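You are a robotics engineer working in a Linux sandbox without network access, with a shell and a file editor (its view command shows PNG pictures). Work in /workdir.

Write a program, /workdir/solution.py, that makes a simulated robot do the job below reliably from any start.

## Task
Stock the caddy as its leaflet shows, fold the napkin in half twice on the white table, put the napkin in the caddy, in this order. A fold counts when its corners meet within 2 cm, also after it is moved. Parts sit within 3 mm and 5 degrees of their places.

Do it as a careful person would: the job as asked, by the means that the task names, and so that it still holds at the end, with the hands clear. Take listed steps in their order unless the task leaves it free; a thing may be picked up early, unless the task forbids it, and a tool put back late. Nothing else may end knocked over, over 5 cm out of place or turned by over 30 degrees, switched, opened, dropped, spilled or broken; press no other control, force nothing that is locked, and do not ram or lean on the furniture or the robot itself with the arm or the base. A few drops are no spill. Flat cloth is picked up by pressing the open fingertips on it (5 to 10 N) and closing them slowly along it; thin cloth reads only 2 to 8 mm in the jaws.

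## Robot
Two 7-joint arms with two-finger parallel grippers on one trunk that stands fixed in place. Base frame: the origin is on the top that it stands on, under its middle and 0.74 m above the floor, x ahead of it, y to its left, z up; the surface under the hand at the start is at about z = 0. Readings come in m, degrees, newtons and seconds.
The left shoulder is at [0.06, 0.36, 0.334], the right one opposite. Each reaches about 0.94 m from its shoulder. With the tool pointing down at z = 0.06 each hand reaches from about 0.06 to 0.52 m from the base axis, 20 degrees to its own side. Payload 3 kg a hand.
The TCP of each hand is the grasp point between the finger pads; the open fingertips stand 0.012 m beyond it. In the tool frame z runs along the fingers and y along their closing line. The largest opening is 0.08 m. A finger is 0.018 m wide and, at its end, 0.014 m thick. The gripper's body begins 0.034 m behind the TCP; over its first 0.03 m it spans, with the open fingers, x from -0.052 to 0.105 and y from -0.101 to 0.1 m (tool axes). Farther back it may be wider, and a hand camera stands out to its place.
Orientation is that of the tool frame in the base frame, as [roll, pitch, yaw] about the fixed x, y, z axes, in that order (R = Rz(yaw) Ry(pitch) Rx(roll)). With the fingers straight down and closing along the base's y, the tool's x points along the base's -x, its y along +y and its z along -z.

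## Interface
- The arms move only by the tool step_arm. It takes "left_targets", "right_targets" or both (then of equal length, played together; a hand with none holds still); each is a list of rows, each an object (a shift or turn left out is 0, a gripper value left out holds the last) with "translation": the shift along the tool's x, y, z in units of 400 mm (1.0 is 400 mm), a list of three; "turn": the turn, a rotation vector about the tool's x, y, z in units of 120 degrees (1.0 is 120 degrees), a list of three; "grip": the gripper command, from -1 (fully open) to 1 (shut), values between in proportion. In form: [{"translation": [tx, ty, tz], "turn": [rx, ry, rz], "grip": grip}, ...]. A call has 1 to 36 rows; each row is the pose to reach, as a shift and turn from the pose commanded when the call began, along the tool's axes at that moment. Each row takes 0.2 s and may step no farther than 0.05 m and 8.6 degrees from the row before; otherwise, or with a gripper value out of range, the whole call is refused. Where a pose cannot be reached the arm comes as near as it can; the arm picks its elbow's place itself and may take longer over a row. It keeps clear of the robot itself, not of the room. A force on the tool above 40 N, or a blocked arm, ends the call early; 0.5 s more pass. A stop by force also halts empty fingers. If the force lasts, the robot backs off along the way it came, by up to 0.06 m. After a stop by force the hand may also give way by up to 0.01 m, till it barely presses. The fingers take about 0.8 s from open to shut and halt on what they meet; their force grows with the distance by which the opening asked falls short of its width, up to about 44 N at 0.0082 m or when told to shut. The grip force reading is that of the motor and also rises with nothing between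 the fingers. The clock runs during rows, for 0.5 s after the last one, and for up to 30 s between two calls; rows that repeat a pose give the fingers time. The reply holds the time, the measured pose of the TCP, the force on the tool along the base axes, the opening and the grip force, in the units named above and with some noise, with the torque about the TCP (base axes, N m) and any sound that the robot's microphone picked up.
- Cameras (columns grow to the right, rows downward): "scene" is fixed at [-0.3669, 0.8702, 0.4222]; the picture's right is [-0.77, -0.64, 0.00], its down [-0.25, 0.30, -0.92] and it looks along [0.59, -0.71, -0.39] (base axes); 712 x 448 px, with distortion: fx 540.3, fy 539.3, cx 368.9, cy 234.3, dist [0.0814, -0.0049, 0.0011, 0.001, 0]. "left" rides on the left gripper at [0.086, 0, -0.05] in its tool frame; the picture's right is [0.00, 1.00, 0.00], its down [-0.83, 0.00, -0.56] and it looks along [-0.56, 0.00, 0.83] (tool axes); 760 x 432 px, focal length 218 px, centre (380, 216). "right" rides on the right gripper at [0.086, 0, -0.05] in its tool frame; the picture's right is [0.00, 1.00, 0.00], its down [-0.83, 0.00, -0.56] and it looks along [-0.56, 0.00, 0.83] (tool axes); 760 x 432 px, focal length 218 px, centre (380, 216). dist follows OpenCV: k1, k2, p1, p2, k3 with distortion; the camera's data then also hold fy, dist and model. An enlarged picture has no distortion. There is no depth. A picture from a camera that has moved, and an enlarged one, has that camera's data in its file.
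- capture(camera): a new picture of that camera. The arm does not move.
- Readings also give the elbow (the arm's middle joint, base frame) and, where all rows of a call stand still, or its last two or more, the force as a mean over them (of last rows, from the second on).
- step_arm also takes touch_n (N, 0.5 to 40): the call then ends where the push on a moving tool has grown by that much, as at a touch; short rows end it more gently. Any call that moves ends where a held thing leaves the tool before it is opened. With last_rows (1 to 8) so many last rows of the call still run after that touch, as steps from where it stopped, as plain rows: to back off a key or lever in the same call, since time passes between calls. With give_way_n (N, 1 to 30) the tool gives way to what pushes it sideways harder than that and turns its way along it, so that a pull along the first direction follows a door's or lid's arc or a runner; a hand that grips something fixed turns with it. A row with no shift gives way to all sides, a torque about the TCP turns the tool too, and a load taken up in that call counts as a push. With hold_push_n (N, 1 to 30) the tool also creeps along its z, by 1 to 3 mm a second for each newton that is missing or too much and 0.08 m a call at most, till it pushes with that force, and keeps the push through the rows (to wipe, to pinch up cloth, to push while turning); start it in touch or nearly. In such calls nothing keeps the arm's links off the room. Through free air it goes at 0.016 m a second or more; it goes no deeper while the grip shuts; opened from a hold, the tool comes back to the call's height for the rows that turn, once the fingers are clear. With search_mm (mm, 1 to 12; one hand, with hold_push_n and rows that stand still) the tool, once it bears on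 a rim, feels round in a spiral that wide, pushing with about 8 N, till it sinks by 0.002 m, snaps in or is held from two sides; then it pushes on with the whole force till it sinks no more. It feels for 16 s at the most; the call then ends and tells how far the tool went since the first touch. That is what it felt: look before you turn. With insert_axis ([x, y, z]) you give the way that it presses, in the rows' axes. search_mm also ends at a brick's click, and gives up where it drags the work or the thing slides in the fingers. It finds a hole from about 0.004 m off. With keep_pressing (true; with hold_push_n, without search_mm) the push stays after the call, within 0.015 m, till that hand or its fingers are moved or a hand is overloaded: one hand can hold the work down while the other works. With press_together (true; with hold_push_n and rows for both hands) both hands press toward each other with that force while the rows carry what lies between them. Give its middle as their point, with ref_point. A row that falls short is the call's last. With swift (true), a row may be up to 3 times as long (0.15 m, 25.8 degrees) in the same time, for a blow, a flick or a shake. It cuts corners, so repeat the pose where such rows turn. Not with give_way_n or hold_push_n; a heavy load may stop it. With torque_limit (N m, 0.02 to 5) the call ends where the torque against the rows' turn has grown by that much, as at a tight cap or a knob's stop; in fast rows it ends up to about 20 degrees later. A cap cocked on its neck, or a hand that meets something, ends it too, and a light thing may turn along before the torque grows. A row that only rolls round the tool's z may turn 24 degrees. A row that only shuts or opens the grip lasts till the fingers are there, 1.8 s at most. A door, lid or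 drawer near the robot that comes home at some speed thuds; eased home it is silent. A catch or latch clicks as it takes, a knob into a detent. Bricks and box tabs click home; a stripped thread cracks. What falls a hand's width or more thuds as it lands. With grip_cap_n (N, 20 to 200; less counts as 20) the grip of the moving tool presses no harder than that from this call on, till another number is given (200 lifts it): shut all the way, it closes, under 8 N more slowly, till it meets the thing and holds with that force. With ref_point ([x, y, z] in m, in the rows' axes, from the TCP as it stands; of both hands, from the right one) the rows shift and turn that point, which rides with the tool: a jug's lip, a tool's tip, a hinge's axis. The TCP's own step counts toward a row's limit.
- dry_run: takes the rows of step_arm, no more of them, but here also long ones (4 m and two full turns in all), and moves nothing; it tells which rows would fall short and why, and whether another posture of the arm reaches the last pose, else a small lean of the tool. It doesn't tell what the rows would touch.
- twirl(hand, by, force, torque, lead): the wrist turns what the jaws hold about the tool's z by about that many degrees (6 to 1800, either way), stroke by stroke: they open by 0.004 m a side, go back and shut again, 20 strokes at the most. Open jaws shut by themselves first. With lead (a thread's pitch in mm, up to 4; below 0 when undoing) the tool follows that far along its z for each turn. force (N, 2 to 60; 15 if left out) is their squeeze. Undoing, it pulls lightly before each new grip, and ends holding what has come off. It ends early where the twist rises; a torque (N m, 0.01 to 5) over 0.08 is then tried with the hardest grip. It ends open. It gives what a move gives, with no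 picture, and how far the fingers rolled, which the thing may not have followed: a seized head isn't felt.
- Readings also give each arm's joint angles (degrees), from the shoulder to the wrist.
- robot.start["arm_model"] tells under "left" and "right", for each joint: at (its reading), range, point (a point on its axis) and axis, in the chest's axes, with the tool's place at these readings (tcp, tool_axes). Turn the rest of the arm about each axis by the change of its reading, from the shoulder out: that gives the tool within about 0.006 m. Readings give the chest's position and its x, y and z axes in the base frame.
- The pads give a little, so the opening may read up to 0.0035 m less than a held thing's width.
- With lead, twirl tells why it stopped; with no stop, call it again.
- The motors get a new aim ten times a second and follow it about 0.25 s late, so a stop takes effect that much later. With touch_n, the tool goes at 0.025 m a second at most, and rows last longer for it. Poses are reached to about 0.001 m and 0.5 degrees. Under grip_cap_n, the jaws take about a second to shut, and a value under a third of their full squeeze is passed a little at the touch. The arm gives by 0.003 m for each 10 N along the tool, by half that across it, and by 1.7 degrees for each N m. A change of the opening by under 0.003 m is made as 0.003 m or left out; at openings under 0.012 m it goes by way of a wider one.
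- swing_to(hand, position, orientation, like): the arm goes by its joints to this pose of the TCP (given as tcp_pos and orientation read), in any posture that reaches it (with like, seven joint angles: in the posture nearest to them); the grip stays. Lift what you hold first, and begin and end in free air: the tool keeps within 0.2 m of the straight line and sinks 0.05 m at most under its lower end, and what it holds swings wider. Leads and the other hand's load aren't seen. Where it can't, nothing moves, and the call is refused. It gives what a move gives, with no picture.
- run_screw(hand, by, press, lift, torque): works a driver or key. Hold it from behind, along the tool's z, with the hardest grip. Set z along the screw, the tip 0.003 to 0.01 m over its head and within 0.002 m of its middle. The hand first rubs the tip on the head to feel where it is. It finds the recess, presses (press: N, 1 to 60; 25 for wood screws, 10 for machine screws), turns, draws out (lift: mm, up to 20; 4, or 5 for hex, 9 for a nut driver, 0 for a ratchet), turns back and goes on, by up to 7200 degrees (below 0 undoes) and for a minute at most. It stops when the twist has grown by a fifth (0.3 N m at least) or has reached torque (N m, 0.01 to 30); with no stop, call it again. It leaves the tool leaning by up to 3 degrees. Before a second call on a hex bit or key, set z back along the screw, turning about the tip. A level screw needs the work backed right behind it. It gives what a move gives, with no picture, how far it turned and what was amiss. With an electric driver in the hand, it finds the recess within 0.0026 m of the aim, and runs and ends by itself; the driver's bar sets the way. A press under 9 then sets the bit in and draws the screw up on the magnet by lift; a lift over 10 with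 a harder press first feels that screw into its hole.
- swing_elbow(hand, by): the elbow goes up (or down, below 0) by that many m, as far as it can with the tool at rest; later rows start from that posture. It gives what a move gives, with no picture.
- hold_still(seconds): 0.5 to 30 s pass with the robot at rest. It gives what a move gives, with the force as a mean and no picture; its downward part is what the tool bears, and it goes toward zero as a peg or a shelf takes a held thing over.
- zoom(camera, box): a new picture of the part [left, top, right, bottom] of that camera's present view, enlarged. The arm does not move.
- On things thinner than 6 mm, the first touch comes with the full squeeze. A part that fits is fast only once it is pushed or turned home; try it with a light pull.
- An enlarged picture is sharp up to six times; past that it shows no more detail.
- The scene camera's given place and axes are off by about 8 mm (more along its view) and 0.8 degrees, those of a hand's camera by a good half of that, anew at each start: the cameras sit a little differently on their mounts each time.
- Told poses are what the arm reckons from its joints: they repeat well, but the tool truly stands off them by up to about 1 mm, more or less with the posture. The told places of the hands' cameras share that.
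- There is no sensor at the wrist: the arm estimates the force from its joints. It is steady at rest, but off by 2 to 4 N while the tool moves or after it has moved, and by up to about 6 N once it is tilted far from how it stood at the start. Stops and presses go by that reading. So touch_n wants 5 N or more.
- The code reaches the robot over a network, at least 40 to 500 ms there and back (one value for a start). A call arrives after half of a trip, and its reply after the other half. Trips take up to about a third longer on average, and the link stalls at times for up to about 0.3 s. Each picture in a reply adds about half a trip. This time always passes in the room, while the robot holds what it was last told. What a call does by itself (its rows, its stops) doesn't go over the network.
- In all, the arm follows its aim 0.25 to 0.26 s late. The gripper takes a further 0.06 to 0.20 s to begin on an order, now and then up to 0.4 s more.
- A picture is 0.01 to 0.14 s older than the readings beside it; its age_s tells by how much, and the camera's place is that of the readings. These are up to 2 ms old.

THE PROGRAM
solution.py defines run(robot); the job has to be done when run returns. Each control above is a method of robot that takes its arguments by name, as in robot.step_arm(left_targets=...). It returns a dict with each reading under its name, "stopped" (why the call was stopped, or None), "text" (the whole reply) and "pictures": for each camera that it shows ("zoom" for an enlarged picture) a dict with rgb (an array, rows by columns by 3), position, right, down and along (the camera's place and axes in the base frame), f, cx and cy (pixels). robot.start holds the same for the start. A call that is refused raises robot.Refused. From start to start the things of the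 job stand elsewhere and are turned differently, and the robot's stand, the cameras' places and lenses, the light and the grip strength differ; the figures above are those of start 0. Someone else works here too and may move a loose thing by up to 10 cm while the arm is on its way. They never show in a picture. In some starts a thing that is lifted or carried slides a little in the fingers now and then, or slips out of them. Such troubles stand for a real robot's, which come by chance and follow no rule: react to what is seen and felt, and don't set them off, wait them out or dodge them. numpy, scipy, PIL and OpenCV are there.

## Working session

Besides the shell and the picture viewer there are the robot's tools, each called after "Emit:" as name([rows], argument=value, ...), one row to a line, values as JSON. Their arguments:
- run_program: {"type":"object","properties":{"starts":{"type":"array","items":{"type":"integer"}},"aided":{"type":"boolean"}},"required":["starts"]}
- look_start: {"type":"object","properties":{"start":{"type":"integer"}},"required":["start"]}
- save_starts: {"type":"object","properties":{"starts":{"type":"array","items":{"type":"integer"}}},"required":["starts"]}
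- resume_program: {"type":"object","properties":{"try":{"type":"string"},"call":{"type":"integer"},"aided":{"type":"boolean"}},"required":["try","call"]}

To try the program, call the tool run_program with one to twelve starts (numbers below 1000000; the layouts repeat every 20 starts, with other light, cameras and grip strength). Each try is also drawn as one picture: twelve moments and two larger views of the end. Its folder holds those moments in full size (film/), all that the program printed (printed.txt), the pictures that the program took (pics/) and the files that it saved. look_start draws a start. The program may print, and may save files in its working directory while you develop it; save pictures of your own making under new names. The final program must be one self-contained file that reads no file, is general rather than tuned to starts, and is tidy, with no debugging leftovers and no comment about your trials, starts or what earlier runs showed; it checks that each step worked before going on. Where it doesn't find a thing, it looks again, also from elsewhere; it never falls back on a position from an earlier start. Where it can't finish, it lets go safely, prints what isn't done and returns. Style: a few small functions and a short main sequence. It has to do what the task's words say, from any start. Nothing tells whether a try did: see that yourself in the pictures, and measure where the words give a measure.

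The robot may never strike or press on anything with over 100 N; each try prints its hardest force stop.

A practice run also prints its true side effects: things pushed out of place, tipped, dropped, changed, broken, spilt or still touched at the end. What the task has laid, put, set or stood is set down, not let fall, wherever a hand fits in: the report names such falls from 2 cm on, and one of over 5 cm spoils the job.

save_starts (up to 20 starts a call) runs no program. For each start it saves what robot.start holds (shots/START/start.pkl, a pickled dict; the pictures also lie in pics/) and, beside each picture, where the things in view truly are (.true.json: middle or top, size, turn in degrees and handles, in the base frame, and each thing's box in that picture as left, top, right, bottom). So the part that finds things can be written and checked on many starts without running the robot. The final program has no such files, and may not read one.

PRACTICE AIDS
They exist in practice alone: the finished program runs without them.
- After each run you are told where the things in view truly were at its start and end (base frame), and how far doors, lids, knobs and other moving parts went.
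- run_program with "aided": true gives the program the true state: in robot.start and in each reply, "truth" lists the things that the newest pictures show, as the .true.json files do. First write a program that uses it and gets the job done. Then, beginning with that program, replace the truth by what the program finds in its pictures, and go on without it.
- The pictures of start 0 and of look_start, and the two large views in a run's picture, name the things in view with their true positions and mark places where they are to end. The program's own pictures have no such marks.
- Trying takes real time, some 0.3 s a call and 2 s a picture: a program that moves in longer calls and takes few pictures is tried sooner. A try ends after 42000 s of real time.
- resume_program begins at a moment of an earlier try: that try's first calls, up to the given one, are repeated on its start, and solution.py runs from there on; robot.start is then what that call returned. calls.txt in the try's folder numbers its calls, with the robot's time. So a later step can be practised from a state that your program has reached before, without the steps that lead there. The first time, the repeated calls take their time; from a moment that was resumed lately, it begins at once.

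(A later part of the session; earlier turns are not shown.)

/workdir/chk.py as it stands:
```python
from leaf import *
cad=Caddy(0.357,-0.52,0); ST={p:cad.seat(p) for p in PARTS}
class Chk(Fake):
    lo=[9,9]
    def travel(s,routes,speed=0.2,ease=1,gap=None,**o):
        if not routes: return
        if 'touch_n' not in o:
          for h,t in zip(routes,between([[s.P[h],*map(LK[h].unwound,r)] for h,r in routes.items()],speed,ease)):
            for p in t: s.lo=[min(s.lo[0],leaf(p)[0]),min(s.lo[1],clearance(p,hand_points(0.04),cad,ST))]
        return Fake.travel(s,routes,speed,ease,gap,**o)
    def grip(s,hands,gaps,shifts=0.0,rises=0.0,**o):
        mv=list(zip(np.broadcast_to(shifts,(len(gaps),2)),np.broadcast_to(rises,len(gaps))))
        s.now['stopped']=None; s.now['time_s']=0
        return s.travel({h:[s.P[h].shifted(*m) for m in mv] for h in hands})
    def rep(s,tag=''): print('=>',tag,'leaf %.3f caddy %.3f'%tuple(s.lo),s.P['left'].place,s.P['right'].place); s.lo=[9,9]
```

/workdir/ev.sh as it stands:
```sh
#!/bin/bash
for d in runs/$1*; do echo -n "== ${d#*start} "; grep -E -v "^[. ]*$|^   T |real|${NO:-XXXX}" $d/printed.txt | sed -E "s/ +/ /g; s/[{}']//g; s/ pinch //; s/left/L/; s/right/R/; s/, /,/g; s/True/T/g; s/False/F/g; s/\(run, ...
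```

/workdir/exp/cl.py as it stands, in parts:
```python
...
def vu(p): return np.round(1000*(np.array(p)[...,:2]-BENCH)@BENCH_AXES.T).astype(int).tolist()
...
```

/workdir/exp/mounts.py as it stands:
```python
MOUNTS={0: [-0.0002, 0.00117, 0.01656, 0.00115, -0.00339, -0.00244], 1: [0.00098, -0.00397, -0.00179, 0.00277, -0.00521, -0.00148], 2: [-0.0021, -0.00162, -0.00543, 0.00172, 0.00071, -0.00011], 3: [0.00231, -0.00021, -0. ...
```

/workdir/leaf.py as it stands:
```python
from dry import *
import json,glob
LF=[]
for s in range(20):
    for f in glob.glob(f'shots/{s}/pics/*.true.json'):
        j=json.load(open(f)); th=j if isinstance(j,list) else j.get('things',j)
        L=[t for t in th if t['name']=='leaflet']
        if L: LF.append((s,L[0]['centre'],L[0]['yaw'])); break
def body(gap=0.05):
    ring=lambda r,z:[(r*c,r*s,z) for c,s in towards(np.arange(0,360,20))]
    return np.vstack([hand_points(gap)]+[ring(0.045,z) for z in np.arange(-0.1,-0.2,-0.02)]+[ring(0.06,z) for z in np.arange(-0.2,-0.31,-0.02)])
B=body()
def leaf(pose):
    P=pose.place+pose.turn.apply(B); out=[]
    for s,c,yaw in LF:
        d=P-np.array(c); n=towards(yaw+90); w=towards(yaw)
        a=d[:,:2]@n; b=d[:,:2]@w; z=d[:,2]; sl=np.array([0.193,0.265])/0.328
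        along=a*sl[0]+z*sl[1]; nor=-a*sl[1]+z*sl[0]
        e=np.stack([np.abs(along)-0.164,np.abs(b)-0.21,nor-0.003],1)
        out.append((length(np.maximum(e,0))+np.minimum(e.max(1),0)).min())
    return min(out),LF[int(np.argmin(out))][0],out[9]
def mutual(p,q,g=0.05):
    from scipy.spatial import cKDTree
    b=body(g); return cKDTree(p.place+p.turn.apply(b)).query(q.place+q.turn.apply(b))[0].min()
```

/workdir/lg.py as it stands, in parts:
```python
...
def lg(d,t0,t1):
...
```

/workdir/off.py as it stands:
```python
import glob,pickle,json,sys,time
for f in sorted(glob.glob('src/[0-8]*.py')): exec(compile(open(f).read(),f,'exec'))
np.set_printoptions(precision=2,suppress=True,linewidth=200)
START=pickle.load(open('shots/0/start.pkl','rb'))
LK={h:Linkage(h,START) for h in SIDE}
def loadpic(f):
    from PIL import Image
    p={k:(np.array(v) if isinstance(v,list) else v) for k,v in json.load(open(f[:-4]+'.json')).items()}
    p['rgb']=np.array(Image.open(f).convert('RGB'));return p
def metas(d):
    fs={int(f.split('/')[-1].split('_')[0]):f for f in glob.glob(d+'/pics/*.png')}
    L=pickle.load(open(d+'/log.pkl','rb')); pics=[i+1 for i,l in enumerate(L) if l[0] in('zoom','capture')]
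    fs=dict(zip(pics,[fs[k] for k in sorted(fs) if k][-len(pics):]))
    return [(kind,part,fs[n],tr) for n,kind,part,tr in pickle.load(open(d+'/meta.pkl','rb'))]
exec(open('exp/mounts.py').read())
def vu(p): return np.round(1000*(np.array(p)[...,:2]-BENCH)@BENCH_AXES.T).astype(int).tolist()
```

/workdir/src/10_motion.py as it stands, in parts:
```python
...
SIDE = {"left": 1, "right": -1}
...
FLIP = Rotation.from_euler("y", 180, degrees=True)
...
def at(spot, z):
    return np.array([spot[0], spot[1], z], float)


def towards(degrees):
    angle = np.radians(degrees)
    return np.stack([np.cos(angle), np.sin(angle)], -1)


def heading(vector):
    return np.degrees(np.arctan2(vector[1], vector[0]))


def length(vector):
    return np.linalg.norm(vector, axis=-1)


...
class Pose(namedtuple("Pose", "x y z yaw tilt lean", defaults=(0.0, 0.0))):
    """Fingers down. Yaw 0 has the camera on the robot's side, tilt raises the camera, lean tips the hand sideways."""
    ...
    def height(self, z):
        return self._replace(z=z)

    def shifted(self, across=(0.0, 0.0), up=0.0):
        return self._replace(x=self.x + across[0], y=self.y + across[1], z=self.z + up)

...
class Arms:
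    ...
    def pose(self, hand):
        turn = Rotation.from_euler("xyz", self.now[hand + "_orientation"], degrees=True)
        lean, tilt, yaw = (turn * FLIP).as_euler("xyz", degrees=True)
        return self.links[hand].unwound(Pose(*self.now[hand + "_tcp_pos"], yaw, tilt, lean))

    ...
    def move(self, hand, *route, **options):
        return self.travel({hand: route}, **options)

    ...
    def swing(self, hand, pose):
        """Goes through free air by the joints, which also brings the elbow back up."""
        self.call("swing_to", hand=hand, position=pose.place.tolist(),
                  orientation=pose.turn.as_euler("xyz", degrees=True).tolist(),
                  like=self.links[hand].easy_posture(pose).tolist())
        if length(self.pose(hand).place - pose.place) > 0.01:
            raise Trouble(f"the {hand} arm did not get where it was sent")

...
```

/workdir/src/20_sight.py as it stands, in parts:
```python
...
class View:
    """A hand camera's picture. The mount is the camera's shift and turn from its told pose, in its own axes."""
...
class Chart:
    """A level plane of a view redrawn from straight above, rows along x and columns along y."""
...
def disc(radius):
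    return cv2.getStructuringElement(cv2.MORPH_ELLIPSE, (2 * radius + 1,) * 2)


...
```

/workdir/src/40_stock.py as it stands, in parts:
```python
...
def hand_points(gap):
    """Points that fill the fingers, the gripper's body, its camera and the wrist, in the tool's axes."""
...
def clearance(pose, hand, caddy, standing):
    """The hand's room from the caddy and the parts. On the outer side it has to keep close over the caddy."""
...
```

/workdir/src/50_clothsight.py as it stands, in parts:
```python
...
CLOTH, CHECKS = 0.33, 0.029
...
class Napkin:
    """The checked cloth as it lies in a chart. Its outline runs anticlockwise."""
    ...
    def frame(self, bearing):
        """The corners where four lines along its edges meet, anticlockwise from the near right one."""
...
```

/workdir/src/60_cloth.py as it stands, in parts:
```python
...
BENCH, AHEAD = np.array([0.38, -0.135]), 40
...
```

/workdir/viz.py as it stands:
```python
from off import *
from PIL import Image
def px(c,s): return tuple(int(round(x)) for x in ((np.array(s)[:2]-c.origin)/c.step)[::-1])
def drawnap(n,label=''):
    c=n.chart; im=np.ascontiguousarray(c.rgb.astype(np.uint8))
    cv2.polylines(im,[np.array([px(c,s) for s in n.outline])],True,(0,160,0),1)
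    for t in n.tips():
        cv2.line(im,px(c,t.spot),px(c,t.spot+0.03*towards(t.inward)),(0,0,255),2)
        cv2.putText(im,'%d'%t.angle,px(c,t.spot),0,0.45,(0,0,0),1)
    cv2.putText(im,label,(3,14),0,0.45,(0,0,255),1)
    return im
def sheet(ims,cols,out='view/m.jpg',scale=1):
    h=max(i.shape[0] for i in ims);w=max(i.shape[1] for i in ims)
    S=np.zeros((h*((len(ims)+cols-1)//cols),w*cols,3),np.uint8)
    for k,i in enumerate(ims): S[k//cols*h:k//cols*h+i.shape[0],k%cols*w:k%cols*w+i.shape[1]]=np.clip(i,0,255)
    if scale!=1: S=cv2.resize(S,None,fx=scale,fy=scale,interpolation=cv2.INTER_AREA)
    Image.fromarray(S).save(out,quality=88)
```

```bash
cd /workdir; cat > k3.py <<'E'
from chk import *
def rolled(p,bearing,angle):
    lean,tilt,yaw=(Rotation.from_rotvec(at(towards(bearing+90),0)*angle,degrees=True)*p.turn*FLIP).as_euler('xyz',degrees=True)
    return p._replace(yaw=yaw,tilt=tilt,lean=lean)
for b in (40,45,50,55):
  for az in (2,4,6,8,9):
    U,V=towards(b+np.array([0,90])); r=LK['right'].shoulder+0.426*towards(az); mid=r+0.061*U+0.152*V
    R=Pose(*r,0.016,b,0); L=Pose(*(r+0.125*U),0.018,b,33)
    if length(L.spot-LK['left'].shoulder)>0.785: continue
    a=Chk(); a.taut=1; a.swing('right',R); a.swing('left',L.shifted(0.05*V)); a.move('left',L); q=a.now['left_joint angles']; a.move('left',L.shifted(0.04*U,0.07)); q2=a.now['left_joint angles']; a.move('left',L)
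    run=0.264; arc={h:[rolled(p.shifted(run/2*(1-c)*V).height(0.025+0.025*(1-c)/2+0.09*s),b+90,30*min(1,(1-c)*0.6)) for c,s in towards(np.arange(30,181,25))] for h,p in (('left',L),('right',R))}
    a.travel(arc); a.travel({h:[t[-1].shifted(0.04*V,0.03)] for h,t in arc.items()}); a.travel({h:[a.pose(h).height(0.15)] for h in SIDE})
    print(b,az,mid.round(3),vu(mid),'L rad %.3f'%length(L.spot-LK['left'].shoulder),'j4 %d %d'%(q[3],q2[3]),'caddy %.3f'%clearance(R,hand_points(0.06),cad,ST),'leaf %.3f arc %.3f'%(leaf(L)[0],min(leaf(p)[0] for p in arc['left'])))
E
python3 k3.py
```

```text
l20/-21 l23/-20 l20/-20 l30/-10 r14/-2 l33/-9 r23/-11 l29/-6 r21/-6 40 8 [ 0.43 -0.14] [33, -40] L rad 0.778 j4 39 41 caddy 0.028 leaf 0.022 arc 0.023
l24/-21 l26/-20 l24/-20 l32/-10 r14/-2 l32/-8 r24/-12 l28/-6 r22/-6 40 9 [ 0.43 -0.14] [37, -34] L rad 0.772 j4 45 46 caddy 0.028 leaf 0.015 arc 0.017
l25/-21 l28/-20 l25/-21 l33/-11 r10/-1 l33/-10 r16/-9 l28/-7 r13/-3 45 6 [ 0.42 -0.17] [11, -48] L rad 0.779 j4 48 52 caddy 0.028 leaf 0.020 arc 0.031
l29/-21 l32/-20 l29/-20 l36/-10 r11/-2 l31/-9 r18/-10 l26/-7 r15/-4 45 8 [ 0.42 -0.15] [19, -36] L rad 0.767 j4 55 58 caddy 0.028 leaf 0.007 arc 0.020
l31/-21 l34/-19 l31/-20 l37/-10 r12/-2 l30/-9 r19/-10 l25/-6 r16/-4 45 9 [ 0.42 -0.14] [23, -29] L rad 0.761 j4 58 61 caddy 0.028 leaf 0.004 arc 0.017
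l28/-22 l32/-20 l28/-21 l35/-12 r5/-0 l34/-11 r9/-7 l29/-8 r5/-0 50 4 [ 0.41 -0.19] [-11, -57] L rad 0.780 j4 54 60 caddy 0.024 leaf 0.025 arc 0.039
l32/-21 l35/-20 l32/-20 l38/-11 r7/-1 l32/-10 r11/-8 l27/-8 r7/-1 50 6 [ 0.41 -0.17] [-3, -45] L rad 0.768 j4 60 65 caddy 0.028 leaf 0.011 arc 0.033
l34/-21 l37/-19 l34/-20 l37/-11 r8/-1 l30/-10 r13/-8 l24/-7 r9/-2 50 8 [ 0.41 -0.16] [5, -32] L rad 0.756 j4 65 70 caddy 0.028 leaf 0.005 arc 0.026
l36/-20 l39/-19 l36/-19 l36/-11 r9/-1 l28/-10 r14/-9 l23/-7 r11/-2 50 9 [ 0.4  -0.15] [9, -26] L rad 0.750 j4 68 72 caddy 0.028 leaf -0.001 arc 0.024
l31/-22 l34/-20 l31/-21 l33/-13 r!!-0/0 l30/-13 r2/-5 l33/-9 r!!-4/4 55 2 [ 0.4  -0.21] [-34, -66] L rad 0.782 j4 59 67 caddy 0.009 leaf 0.032 arc 0.053
l33/-22 l37/-20 l33/-21 l33/-12 r1/0 l31/-12 r4/-6 l30/-9 r!!-2/3 55 4 [ 0.4  -0.19] [-25, -54] L rad 0.770 j4 64 71 caddy 0.018 leaf 0.019 arc 0.047
l36/-21 l39/-19 l36/-20 l34/-12 r3/-0 l32/-12 r6/-6 l27/-8 r1/2 55 6 [ 0.39 -0.18] [-17, -42] L rad 0.758 j4 69 75 caddy 0.027 leaf 0.007 arc 0.040
l38/-20 l42/-19 l38/-19 l34/-11 r5/-0 l30/-11 r8/-7 l25/-8 r3/1 55 8 [ 0.39 -0.16] [-9, -30] L rad 0.745 j4 73 78 caddy 0.029 leaf 0.003 arc 0.032
l39/-20 l43/-18 l39/-19 l34/-11 r5/-1 l28/-11 r9/-7 l23/-7 r5/0 55 9 [ 0.39 -0.16] [-5, -23] L rad 0.739 j4 75 80 caddy 0.031 leaf -0.002 arc 0.029
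```

```bash
cd /workdir; cat > v2.py <<'E'
from sq import *
def breaks(n,bearing):
    red,yellow,_=np.moveaxis(n.chart.shades,2,0); dye=np.sqrt(np.maximum(red-0.6*np.maximum(yellow,0),0)+0.1)
    sh=lambda l,w: ndimage.shift(l,-w/n.chart.step,order=1)
    inner=cv2.erode(n.mask.astype(np.uint8),disc(2)).astype(float); w=CHECKS*towards(bearing); s=sh(dye,w)
    d=np.maximum(dye-cv2.dilate(s,disc(1)),cv2.erode(s,disc(1))-dye).clip(0)
    return d*inner*(sh(inner,w)>0.99),dye
ims=[]
for f in ['runs/078_start1/pics/117_zoom.png','runs/078_start1/pics/104_zoom.png']:
    n=Napkin(Chart(View(loadpic(f),np.array(MOUNTS[1])),BENCH,0.25,0.002)); q=n.frame(AHEAD); b=heading(q[2:].sum(0)-q[:2].sum(0))
    for way,end in ((b,q[:2]),(b+180,q[2:])):
        d,dye=breaks(n,way); rel=(n.chart.grid-end.mean(0))@towards(way+np.array([0,90])).T
        print([round(float(100*d[(abs(rel[...,0]-k/1000)<0.001)&(abs(rel[...,1])<0.06)].mean()),1) for k in range(0,24,2)])
        ims.append(np.dstack([(d*800).clip(0,255),dye*100,dye*100]).astype(np.uint8))
print(np.percentile(dye[n.mask],[5,20,40,60,80,95]))
sheet(ims,4,scale=1)
E
python3 v2.py
```

```text
[0.8, 2.6, 1.3, 0.4, 0.5, 0.8, 1.3, 1.4, 1.3, 0.6, 0.2, 0.4]
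[1.5, 3.8, 1.4, 1.2, 0.7, 0.3, 0.3, 0.2, 0.6, 1.4, 2.4, 2.5]
[1.2, 6.2, 1.8, 0.3, 0.6, 0.7, 1.2, 1.4, 1.3, 1.3, 1.6, 1.5]
[0.9, 0.6, 0.4, 0.6, 0.5, 0.1, 0.2, 0.2, 0.2, 0.4, 0.4, 0.2]
[0.34 0.43 0.53 0.58 0.8  1.11]
```

View /workdir/view/m.jpg

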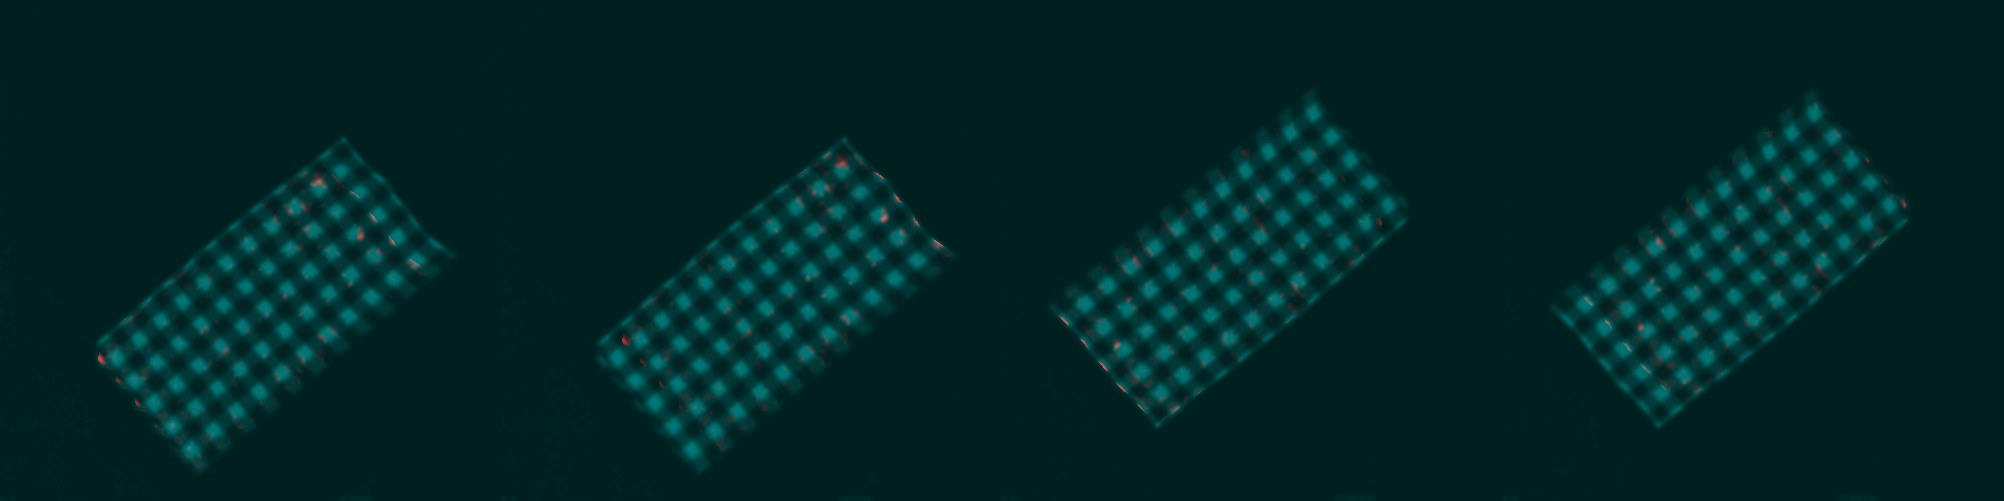

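```bash
cd /workdir; X=1500 ./ev.sh 057; cat t3.py
```

```text
== 1  A0.21;(L,[51,-67],-155,0,0.0021,24) 19; A0.32; reshut [(R,0.009,12.8)]; reshut [(R,0.0072,15.9)]; reshut [(R,0.003,9.0)];(R,[51,-7],44,0,0.0027,10) 72; taut 0.336 [-4,6]; A0.33;(R,[-56,-154],54,19,0.0024,24) 98; taut 0.287 [-3,4]; A0.42;(R,[27,-104],7,0,0.0021,23) 125; taut 0.284 [-3,5]; A0.76;(R,[85,-174],-45,0,0.0021,24) (L,[61,116],-45,0,0.0021,24) 157; taut 0.309 [-3,5]; A0.90;(R,[131,-153],-49,0,0.0021,24) (L,[127,142],-49,0,0.0021,24) 186; taut 0.303 [-2,4]; A0.90; shape [295,331,294,328] [1,3,1,1] 9 dg 8; skew -1.2; ironed [[157,-181],[-111,-190],[-101,127],[164,149]] [ 1 5 29 12] 0.029; [[-0.6,-4.5,7.0],[-0.5,6.4,8.6]]; A0.87; shape [288,327,292,319] [1,1,2,3] 12 dg -30; skew 4.2;(R,[-6,-167],-49,0,0.0021,24) (L,[6,127],-47,0,0.0021,24) 234; landed [[76,-181],[72,-183],[68,150],[74,149]] [1 1 1 8] 0.026; A0.50; fold1 [[73,-182],[70,-184],[67,150],[74,148]] [1 1 1 8] 0.018; GAPS 01: 4,23: 9; shape [165,337,162,324] [1,4,8,4] 11 dg -11; crease [[69,-181],[66,-182],[62,147],[67,147]] [1 1 1 8] 0.016; reshut [(L,0.0117,0.5)];(L,[53,-19],39,33,0.0024,24) 273; hem [[108,-135],[87,-163],[77,127],[80,127]] [1 1 1 7] 0.027; reshut [(R,0.0108,24.0)]; reshut [(R,0.0108,22.2)]; reshut [(R,0.0105,22.7)];(R,[-73,-15],38,0,0.0084,24) 287; both [[102,-139],[82,-164],[68,129],[68,129]] [1 1 1 8] 0.025; hang [[113,-7],[93,3],[68,6],[68,14]] [51 32 31 35] 0.203; landed [[119,-2],[88,33],[70,35],[69,34]] [ 2 1 1 10] 0.029; A0.28; fold2 [[121,-8],[93,24],[75,30],[78,21]] [ 1 1 1 10] 0.03

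== 14  search 0.33/0.14 search 0.37/0.12 search 0.25/0.01 search 0.51/0.10 search 0.42/0.14 search 0.47/0.43 search 0.43/0.19 search 0.53/0.11salt shaker 19.2; sighted [0.4 0.4] 0.49/0.49; sighted [0.8 0.9] 0.48/0.48; lowered [0 0] 0.3; sighted [ 0.1 -0.7] 0.49/0.49;pepper shaker 44.4; sighted [0.2 0.1] 0.42/0.42; sighted [1.5 0.3] 0.46/0.46; lowered [0 0] 0.1; sighted [0.4 0.5] 0.50/0.50;sauce bottle 63.7; sighted [ 0.5 -0.2] 0.24/0.24; sighted [ 1.2 -0.1] 0.42/0.42; lowered [0 0] 0.4; sighted [-1.3 0.1] 0.27/0.38;honey pot 83.3; sighted [0.1 0.4] 0.61/0.61; sighted [ 0.7 -0.3] 0.52/0.52; lowered [0 0] 5.0; sighted [-0.1 -0.1] 0.62/0.62;honey pot lid 102.0; sighted [0.6 0.6] 0.68/0.68; sighted [ 0.6 -0.7] 0.64/0.64; lowered [0 0] 0.0; sighted [-0.4 1.3] 0.56/0.56;salt cap 122.9; sighted [1.3 0. ] 0.69/0.69; sighted [ 1.8 -0.2] 0.35/0.35; lowered [0 0] 0.9; sighted [-0.2 -0.1] 0.54/0.54;pepper cap 147.8; sighted [0.8 1. ] 0.72/0.72;TROUBLE a move ended early: stopped in row 9 (R hand): the held thing L the tool; search 0.46/0.20 search 0.54/0.08pepper cap 178.5; sighted [ 1.2 -0. ] 0.45/0.45;! fingers met something beside the pepper cap; search 0.42/0.18 search 0.58/0.08pepper cap 208.5; sighted [ 1.2 -0.3] 0.45/0.45;! fingers met something beside the pepper cap; search 0.46/0.19 search 0.55/0.08pepper cap 238.7; sighted [1. 0.1] 0.44/0.44;! fingers met something beside the pepper cap;EXC Trouble(the fingers met something beside the pepper cap) [(main,1173),(stock_caddy,612),(take,

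== 15  search 0.35/0.12 search 0.27/0.11 search 0.24/0.02 search 0.56/0.09 search 0.53/0.08 search 0.47/0.44 search 0.44/0.19 search 0.52/0.11salt shaker 19.3; sighted [0.5 1.1] 0.47/0.47;TROUBLE a move ended early: stopped in row 5 (R hand): the held thing L the tool; search 0.35/0.13 search 0.26/0.11 search 0.24/0.02 search 0.56/0.10 search 0.51/0.10 search 0.49/0.49 search 0.49/0.19 search 0.57/0.12salt shaker 53.6; sighted [1. 1.1] 0.48/0.48; sighted [1.4 1.5] 0.47/0.47; lowered [0 0] -0.5; sighted [ 0. -0.] 0.49/0.49;pepper shaker 80.9; sighted [0. 0.5] 0.46/0.46; sighted [1.3 0.8] 0.42/0.42; lowered [0 0] 0.0; sighted [-0.1 -0.4] 0.49/0.49;sauce bottle 103.8; sighted [-0.4 0. ] 0.26/0.26; sighted [ 0.7 -0.3] 0.38/0.38; lowered [0 0] -0.1; sighted [-1.1 0.7] 0.25/0.25;honey pot 128.4; sighted [ 0.2 -0. ] 0.62/0.62; sighted [ 0.4 -0.9] 0.49/0.49; lowered [0 0] -0.1; sighted [-0.2 1.5] 0.55/0.55;honey pot lid 151.5; sighted [0.1 0.5] 0.68/0.68; sighted [-0. -0.2] 0.58/0.58; lowered [0 0] 0.2; sighted [0.7 0.5] 0.53/0.53;salt cap 171.7; sighted [1.2 0.1] 0.69/0.69; sighted [1.9 0.4] 0.41/0.41; lowered [0 0] 3.5; sighted [0.1 0.4] 0.49/0.49;pepper cap 200.0; sighted [0.4 0.4] 0.70/0.70; sighted [ 1.6 -0.6] 0.48/0.48; lowered [0 0] 1.2; sighted [0.7 0.1] 0.50/0.50;sauce cap 227.7; sighted [-0.6 -0.3] 0.61/0.61; sighted [ 1.5 -0.8] 0.38/0.38; lowered [0 0] 1.5; sighted [-1.7 0.4] 0.60/0.60;MOUNT [-0.00583,-0.00076,0.00024,-0.00092,0.00075,-0.00062] Caddy(x=np.float64(0.3576798841005

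== 2  A0.21;(L,[51,-66],-155,0,0.0022,25) 22; A0.36;(R,[19,17],88,10,0.0018,25) 49; taut 0.337 [-2,7]; A0.69; A0.68;(L,[102,17],-105,0,0.0018,25) 90; A0.74;(R,[106,-4],-28,0,0.0022,25) 110; taut 0.339 [-5,6]; A0.49;(R,[-3,-164],23,0,0.0022,25) 140; taut 0.371 [-5,5]; A0.37; reshut [(R,0.0122,1.2)]; reshut [(R,0.0036,7.3)];(R,[-59,-91],-15,27,0.0032,21) 179; taut 0.268 [-2,4]; A0.36; reshut [(L,0.0065,5.3)];(L,[-120,95],-123,0,0.005,25) 224; A0.53;(R,[84,15],78,0,0.0022,24) 252; taut 0.326 [-2,3]; A0.74; A0.71;EXC RuntimeError(no spread) [(main,1177),(spread,992)];

== 3  A0.21;(L,[50,-67],-155,0,0.0018,44) 21; A0.38;(R,[20,68],19,6,0.0018,44) 50; taut 0.241 [-4,5]; A0.65; A0.62;(L,[71,34],-83,0,0.0,24) 93;! napkin is not between the fingers; A0.62;(L,[98,-165],-230,0,0.0021,44) 121; A0.44;(R,[119,38],139,0,0.0021,45) 146; taut 0.267 [-6,3]; A0.51;(R,[57,-77],43,0,0.0016,44) 180;TROUBLE a move ended early: out of reach; A0.37;(L,[-88,-117],-89,0,0.0021,44) 210; A0.34;(R,[74,35],77,0,0.0021,44) 238; taut 0.350 [-6,5]; A0.64; A0.63;(R,[0,-199],-72,0,0.0018,44) (L,[106,48],-72,0,0.0018,44) 279; taut 0.308 [-5,4]; A0.89;EXC RuntimeError(no spread) [(main,1177),(spread,992)];

== 5  A0.21; reshut [(L,0.0023,4.3)];(L,[51,-68],-155,0,0.002,34) 26; A0.33;(R,[45,-51],60,0,0.0,31) 51;! napkin is not between the fingers; A0.33;(L,[88,-91],-15,0,0.002,40) 76; A0.37;(R,[48,10],73,0,0.002,40) 102; taut 0.341 [-4,3]; A0.61; A0.59;(L,[93,3],-126,0,0.0,28) 140;! napkin is not between the fingers; A0.61;(L,[-55,106],-74,0,0.002,40) 162; A0.56;(R,[119,41],-1,0,0.0018,40) 179; taut 0.292 [-7,4]; A0.56; A0.59;(L,[63,-35],15,0,0.002,40) 217; A0.41;! napkin cannot be handled where it lies; A0.36; reshut [(L,0.007,16.5)]; reshut [(L,0.0014,0.1)];(L,[144,118],-67,0,0.0,31) 258;! napkin is not between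 the fingers; A0.38;(L,[9,271],-42,33,0.002,40) 278; A0.31;(R,[55,-17],-26,0,0.002,40) 306; taut 0.381 [-3,4]; A0.26;(R,[-74,-126],51,27,0.0018,41) 334; taut 0.283 [-4,6]; A0.34;(R,[-12,-90],36,10,0.0022,40) 362; taut 0.289 [-5,3]; A0.51;EXC RuntimeError(no spread) [(main,1177),(spread,992)];

== 6  A0.21;(L,[50,-67],-155,0,0.002,41) 20; A0.35; reshut [(R,0.0038,5.6)];(R,[51,28],95,0,0.0034,33) 51; taut 0.299 [-7,6]; A0.31;(R,[-23,-166],36,4,0.0018,41) 78; taut 0.350 [-6,5]; A0.53;(R,[80,-106],29,0,0.0019,41) 105; taut 0.310 [-5,5]; A0.57;(R,[19,-179],-47,0,0.002,41) (L,[4,69],-47,0,0.0021,41) 140; taut 0.294 [-5,4]; A0.79;TROUBLE swing_to was refused: it found no way there; nothing moved; A0.80;(L,[-133,125],-171,0,0.0022,41) 176; A0.46;(R,[130,42],15,-1,0.002,41) 194; taut 0.377 [-7,5]; A0.30;(R,[-36,-100],50,17,0.0022,41) 221; taut 0.274 [-6,4]; A0.30;(R,[-109,-125],19,31,0.0036,41) 248; taut 0.264 [-6,7]; A0.31;(L,[-53,-18],-117,0,0.0021,41) 281; A0.21;(R,[101,64],60,0,0.0029,41) 305; taut 0.231 [-7,4]; A0.24;! napkin cannot be handled where it lies; A0.23;EXC RuntimeError(no spread) [(main,1177),(spread,992)];

== 9  A0.21;(L,[52,-68],-155,0,0.002,42) 22; A0.39;(R,[-3,-34],44,11,0.0018,42) 50; taut 0.426 [-4,6]; A0.35; reshut [(R,0.0044,7.3)];(R,[3,-49],3,9,0.0033,26) 89; taut 0.291 [-2,2]; A0.35;(R,[20,-139],81,0,0.0018,42) 116; taut 0.352 [-3,6]; A0.35;(L,[30,-119],-139,0,0.002,42) 150; A0.35;(R,[117,34],11,0,0.002,42) 176; taut 0.282 [-6,6]; A0.39;(R,[-69,-115],-18,26,0.002,42) 204; taut 0.296 [-4,5]; A0.51;(R,[-6,-100],39,7,0.002,42) 231; taut 0.279 [-3,6]; A0.36; reshut [(L,0.0086,24.0)]; reshut [(L,0.0077,19.8)];(L,[-109,-149],-69,0,0.0018,42) 277; A0.33; reshut [(R,0.0099,42.1)]; reshut [(R,0.009,42.6)]; reshut [(R,0.0088,37.7)];(R,[44,60],4,0,0.0022,26) 312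; taut 0.268 [-4,6]; A0.52; reshut [(R,0.0064,0.8)]; reshut [(R,0.0035,11.9)];(R,[-42,-132],18,13,0.0029,42) 347; taut 0.268 [-4,6]; A0.37; reshut [(R,0.0068,17.1)];(R,[-45,-122],-30,21,0.0033,18) 385; taut 0.258 [-4,5];EXC RuntimeError(cap) [(main,1177),(spread,988),(stand_back,890),(swing,216),(_dbg,1096)];

from sq import *
import sys
rows=[]
for s in sys.argv[2:]:
    ims=story(f'runs/{sys.argv[1]}_start{s}'); rows+=[cv2.resize(i,(195,195),interpolation=cv2.INTER_AREA) for i in ims]
    while len(rows)%10: rows.append(rows[0]*0+255)
cv2.imwrite('view/m.jpg',np.vstack([np.hstack(rows[i:i+10]) for i in range(0,len(rows),10)])[...,::-1])
```

```bash
cd /workdir; ls runs/057_start14; cat lg.py; python3 - <<'E'
from lg import *
lg('runs/057_start14',176,200)
E
```

```text
calls.txt
film.png
log.pkl
meta.pkl
printed.txt
solution.py
from off import *
def lg(d,t0,t1):
    L=pickle.load(open(d+'/log.pkl','rb'))
    for i,(n,kw,now) in enumerate(L):
        if t0<=now['time_s']<=t1:
            hs=[h for h in SIDE if h+'_targets' in kw or kw.get('hand')==h]
            s=''
            for h in hs:
                lean,tilt,yaw=(Rotation.from_euler('xyz',now[h+'_orientation'],degrees=True)*FLIP).as_euler('xyz',degrees=True)
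                s+=f" {h[0]} {vu(now[h+'_tcp_pos'])} z{1000*now[h+'_tcp_pos'][2]:.1f} Fz{now[h+'_ft_force'][2]:.0f} g{1000*now[h+'_finger_gap']:.1f}/{now[h+'_grasp_force']}"
            t=[t for t in now.get('truth',[]) if t['name']=='napkin']
            if t: c=np.array(t[0]['own_corners']); s+=f" | {vu(c)} {np.round(1000*c[:,2]).astype(int)} {t[0]['top_z']}".replace(', ',',')
            print(i+1,now['time_s'],n[:5],s,{k:v for k,v in kw.items() if k in('hold_push_n','touch_n')} or '',(now['stopped'] or '')[:60] if n=='step_arm' else '')
122 178.5 step_  r [-255, -293] z209.4 Fz-0 g0.0/26.0 | [[-154,-157],[-57,-116],[95,-76],[-89,-47]] [4 1 1 6] 0.069  
123 178.5 zoom  | [[-154,-157],[-57,-116],[95,-76],[-89,-47]] [4 1 1 6] 0.069  
124 185.0 step_  r [-185, -291] z125.9 Fz-1 g48.2/0.1 | [[-154,-157],[-57,-116],[95,-76],[-89,-47]] [4 1 1 6] 0.069  
125 185.0 zoom  | [[-154,-157],[-57,-116],[95,-76],[-89,-47]] [4 1 1 6] 0.069  
126 186.5 step_  r [-185, -292] z43.2 Fz-1 g48.2/0.1 | [[-154,-157],[-57,-116],[95,-76],[-89,-47]] [4 1 1 6] 0.069  
127 187.3 step_  r [-184, -291] z42.9 Fz-0 g48.2/0.1 | [[-154,-157],[-57,-116],[95,-76],[-89,-47]] [4 1 1 6] 0.069  
128 188.2 step_  r [-184, -291] z42.6 Fz0 g48.2/0.0 | [[-154,-157],[-57,-116],[95,-76],[-89,-47]] [4 1 1 6] 0.069  
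129 189.8 step_  r [-185, -291] z28.8 Fz1 g48.2/0.1 | [[-154,-157],[-57,-116],[95,-76],[-89,-47]] [4 1 1 6] 0.069 {'touch_n': 8} stopped in row 5 (right hand): the force on the tool changed
130 191.7 step_  r [-185, -291] z200.8 Fz-2 g48.2/0.1 | [[-154,-157],[-57,-116],[95,-76],[-89,-47]] [4 1 1 6] 0.069  
131 193.3 step_  r [-122, -270] z300.2 Fz-0 g48.2/0.0 | [[-154,-157],[-57,-116],[95,-76],[-89,-47]] [4 1 1 6] 0.069  
132 193.3 captu  | [[-154,-157],[-57,-116],[95,-76],[-89,-47]] [4 1 1 6] 0.069  
133 198.2 step_  r [-256, -293] z208.7 Fz0 g48.2/0.1 | [[-154,-157],[-57,-116],[95,-76],[-89,-47]] [4 1 1 6] 0.069  
134 198.2 zoom  | [[-154,-157],[-57,-116],[95,-76],[-89,-47]] [4 1 1 6] 0.069  
```

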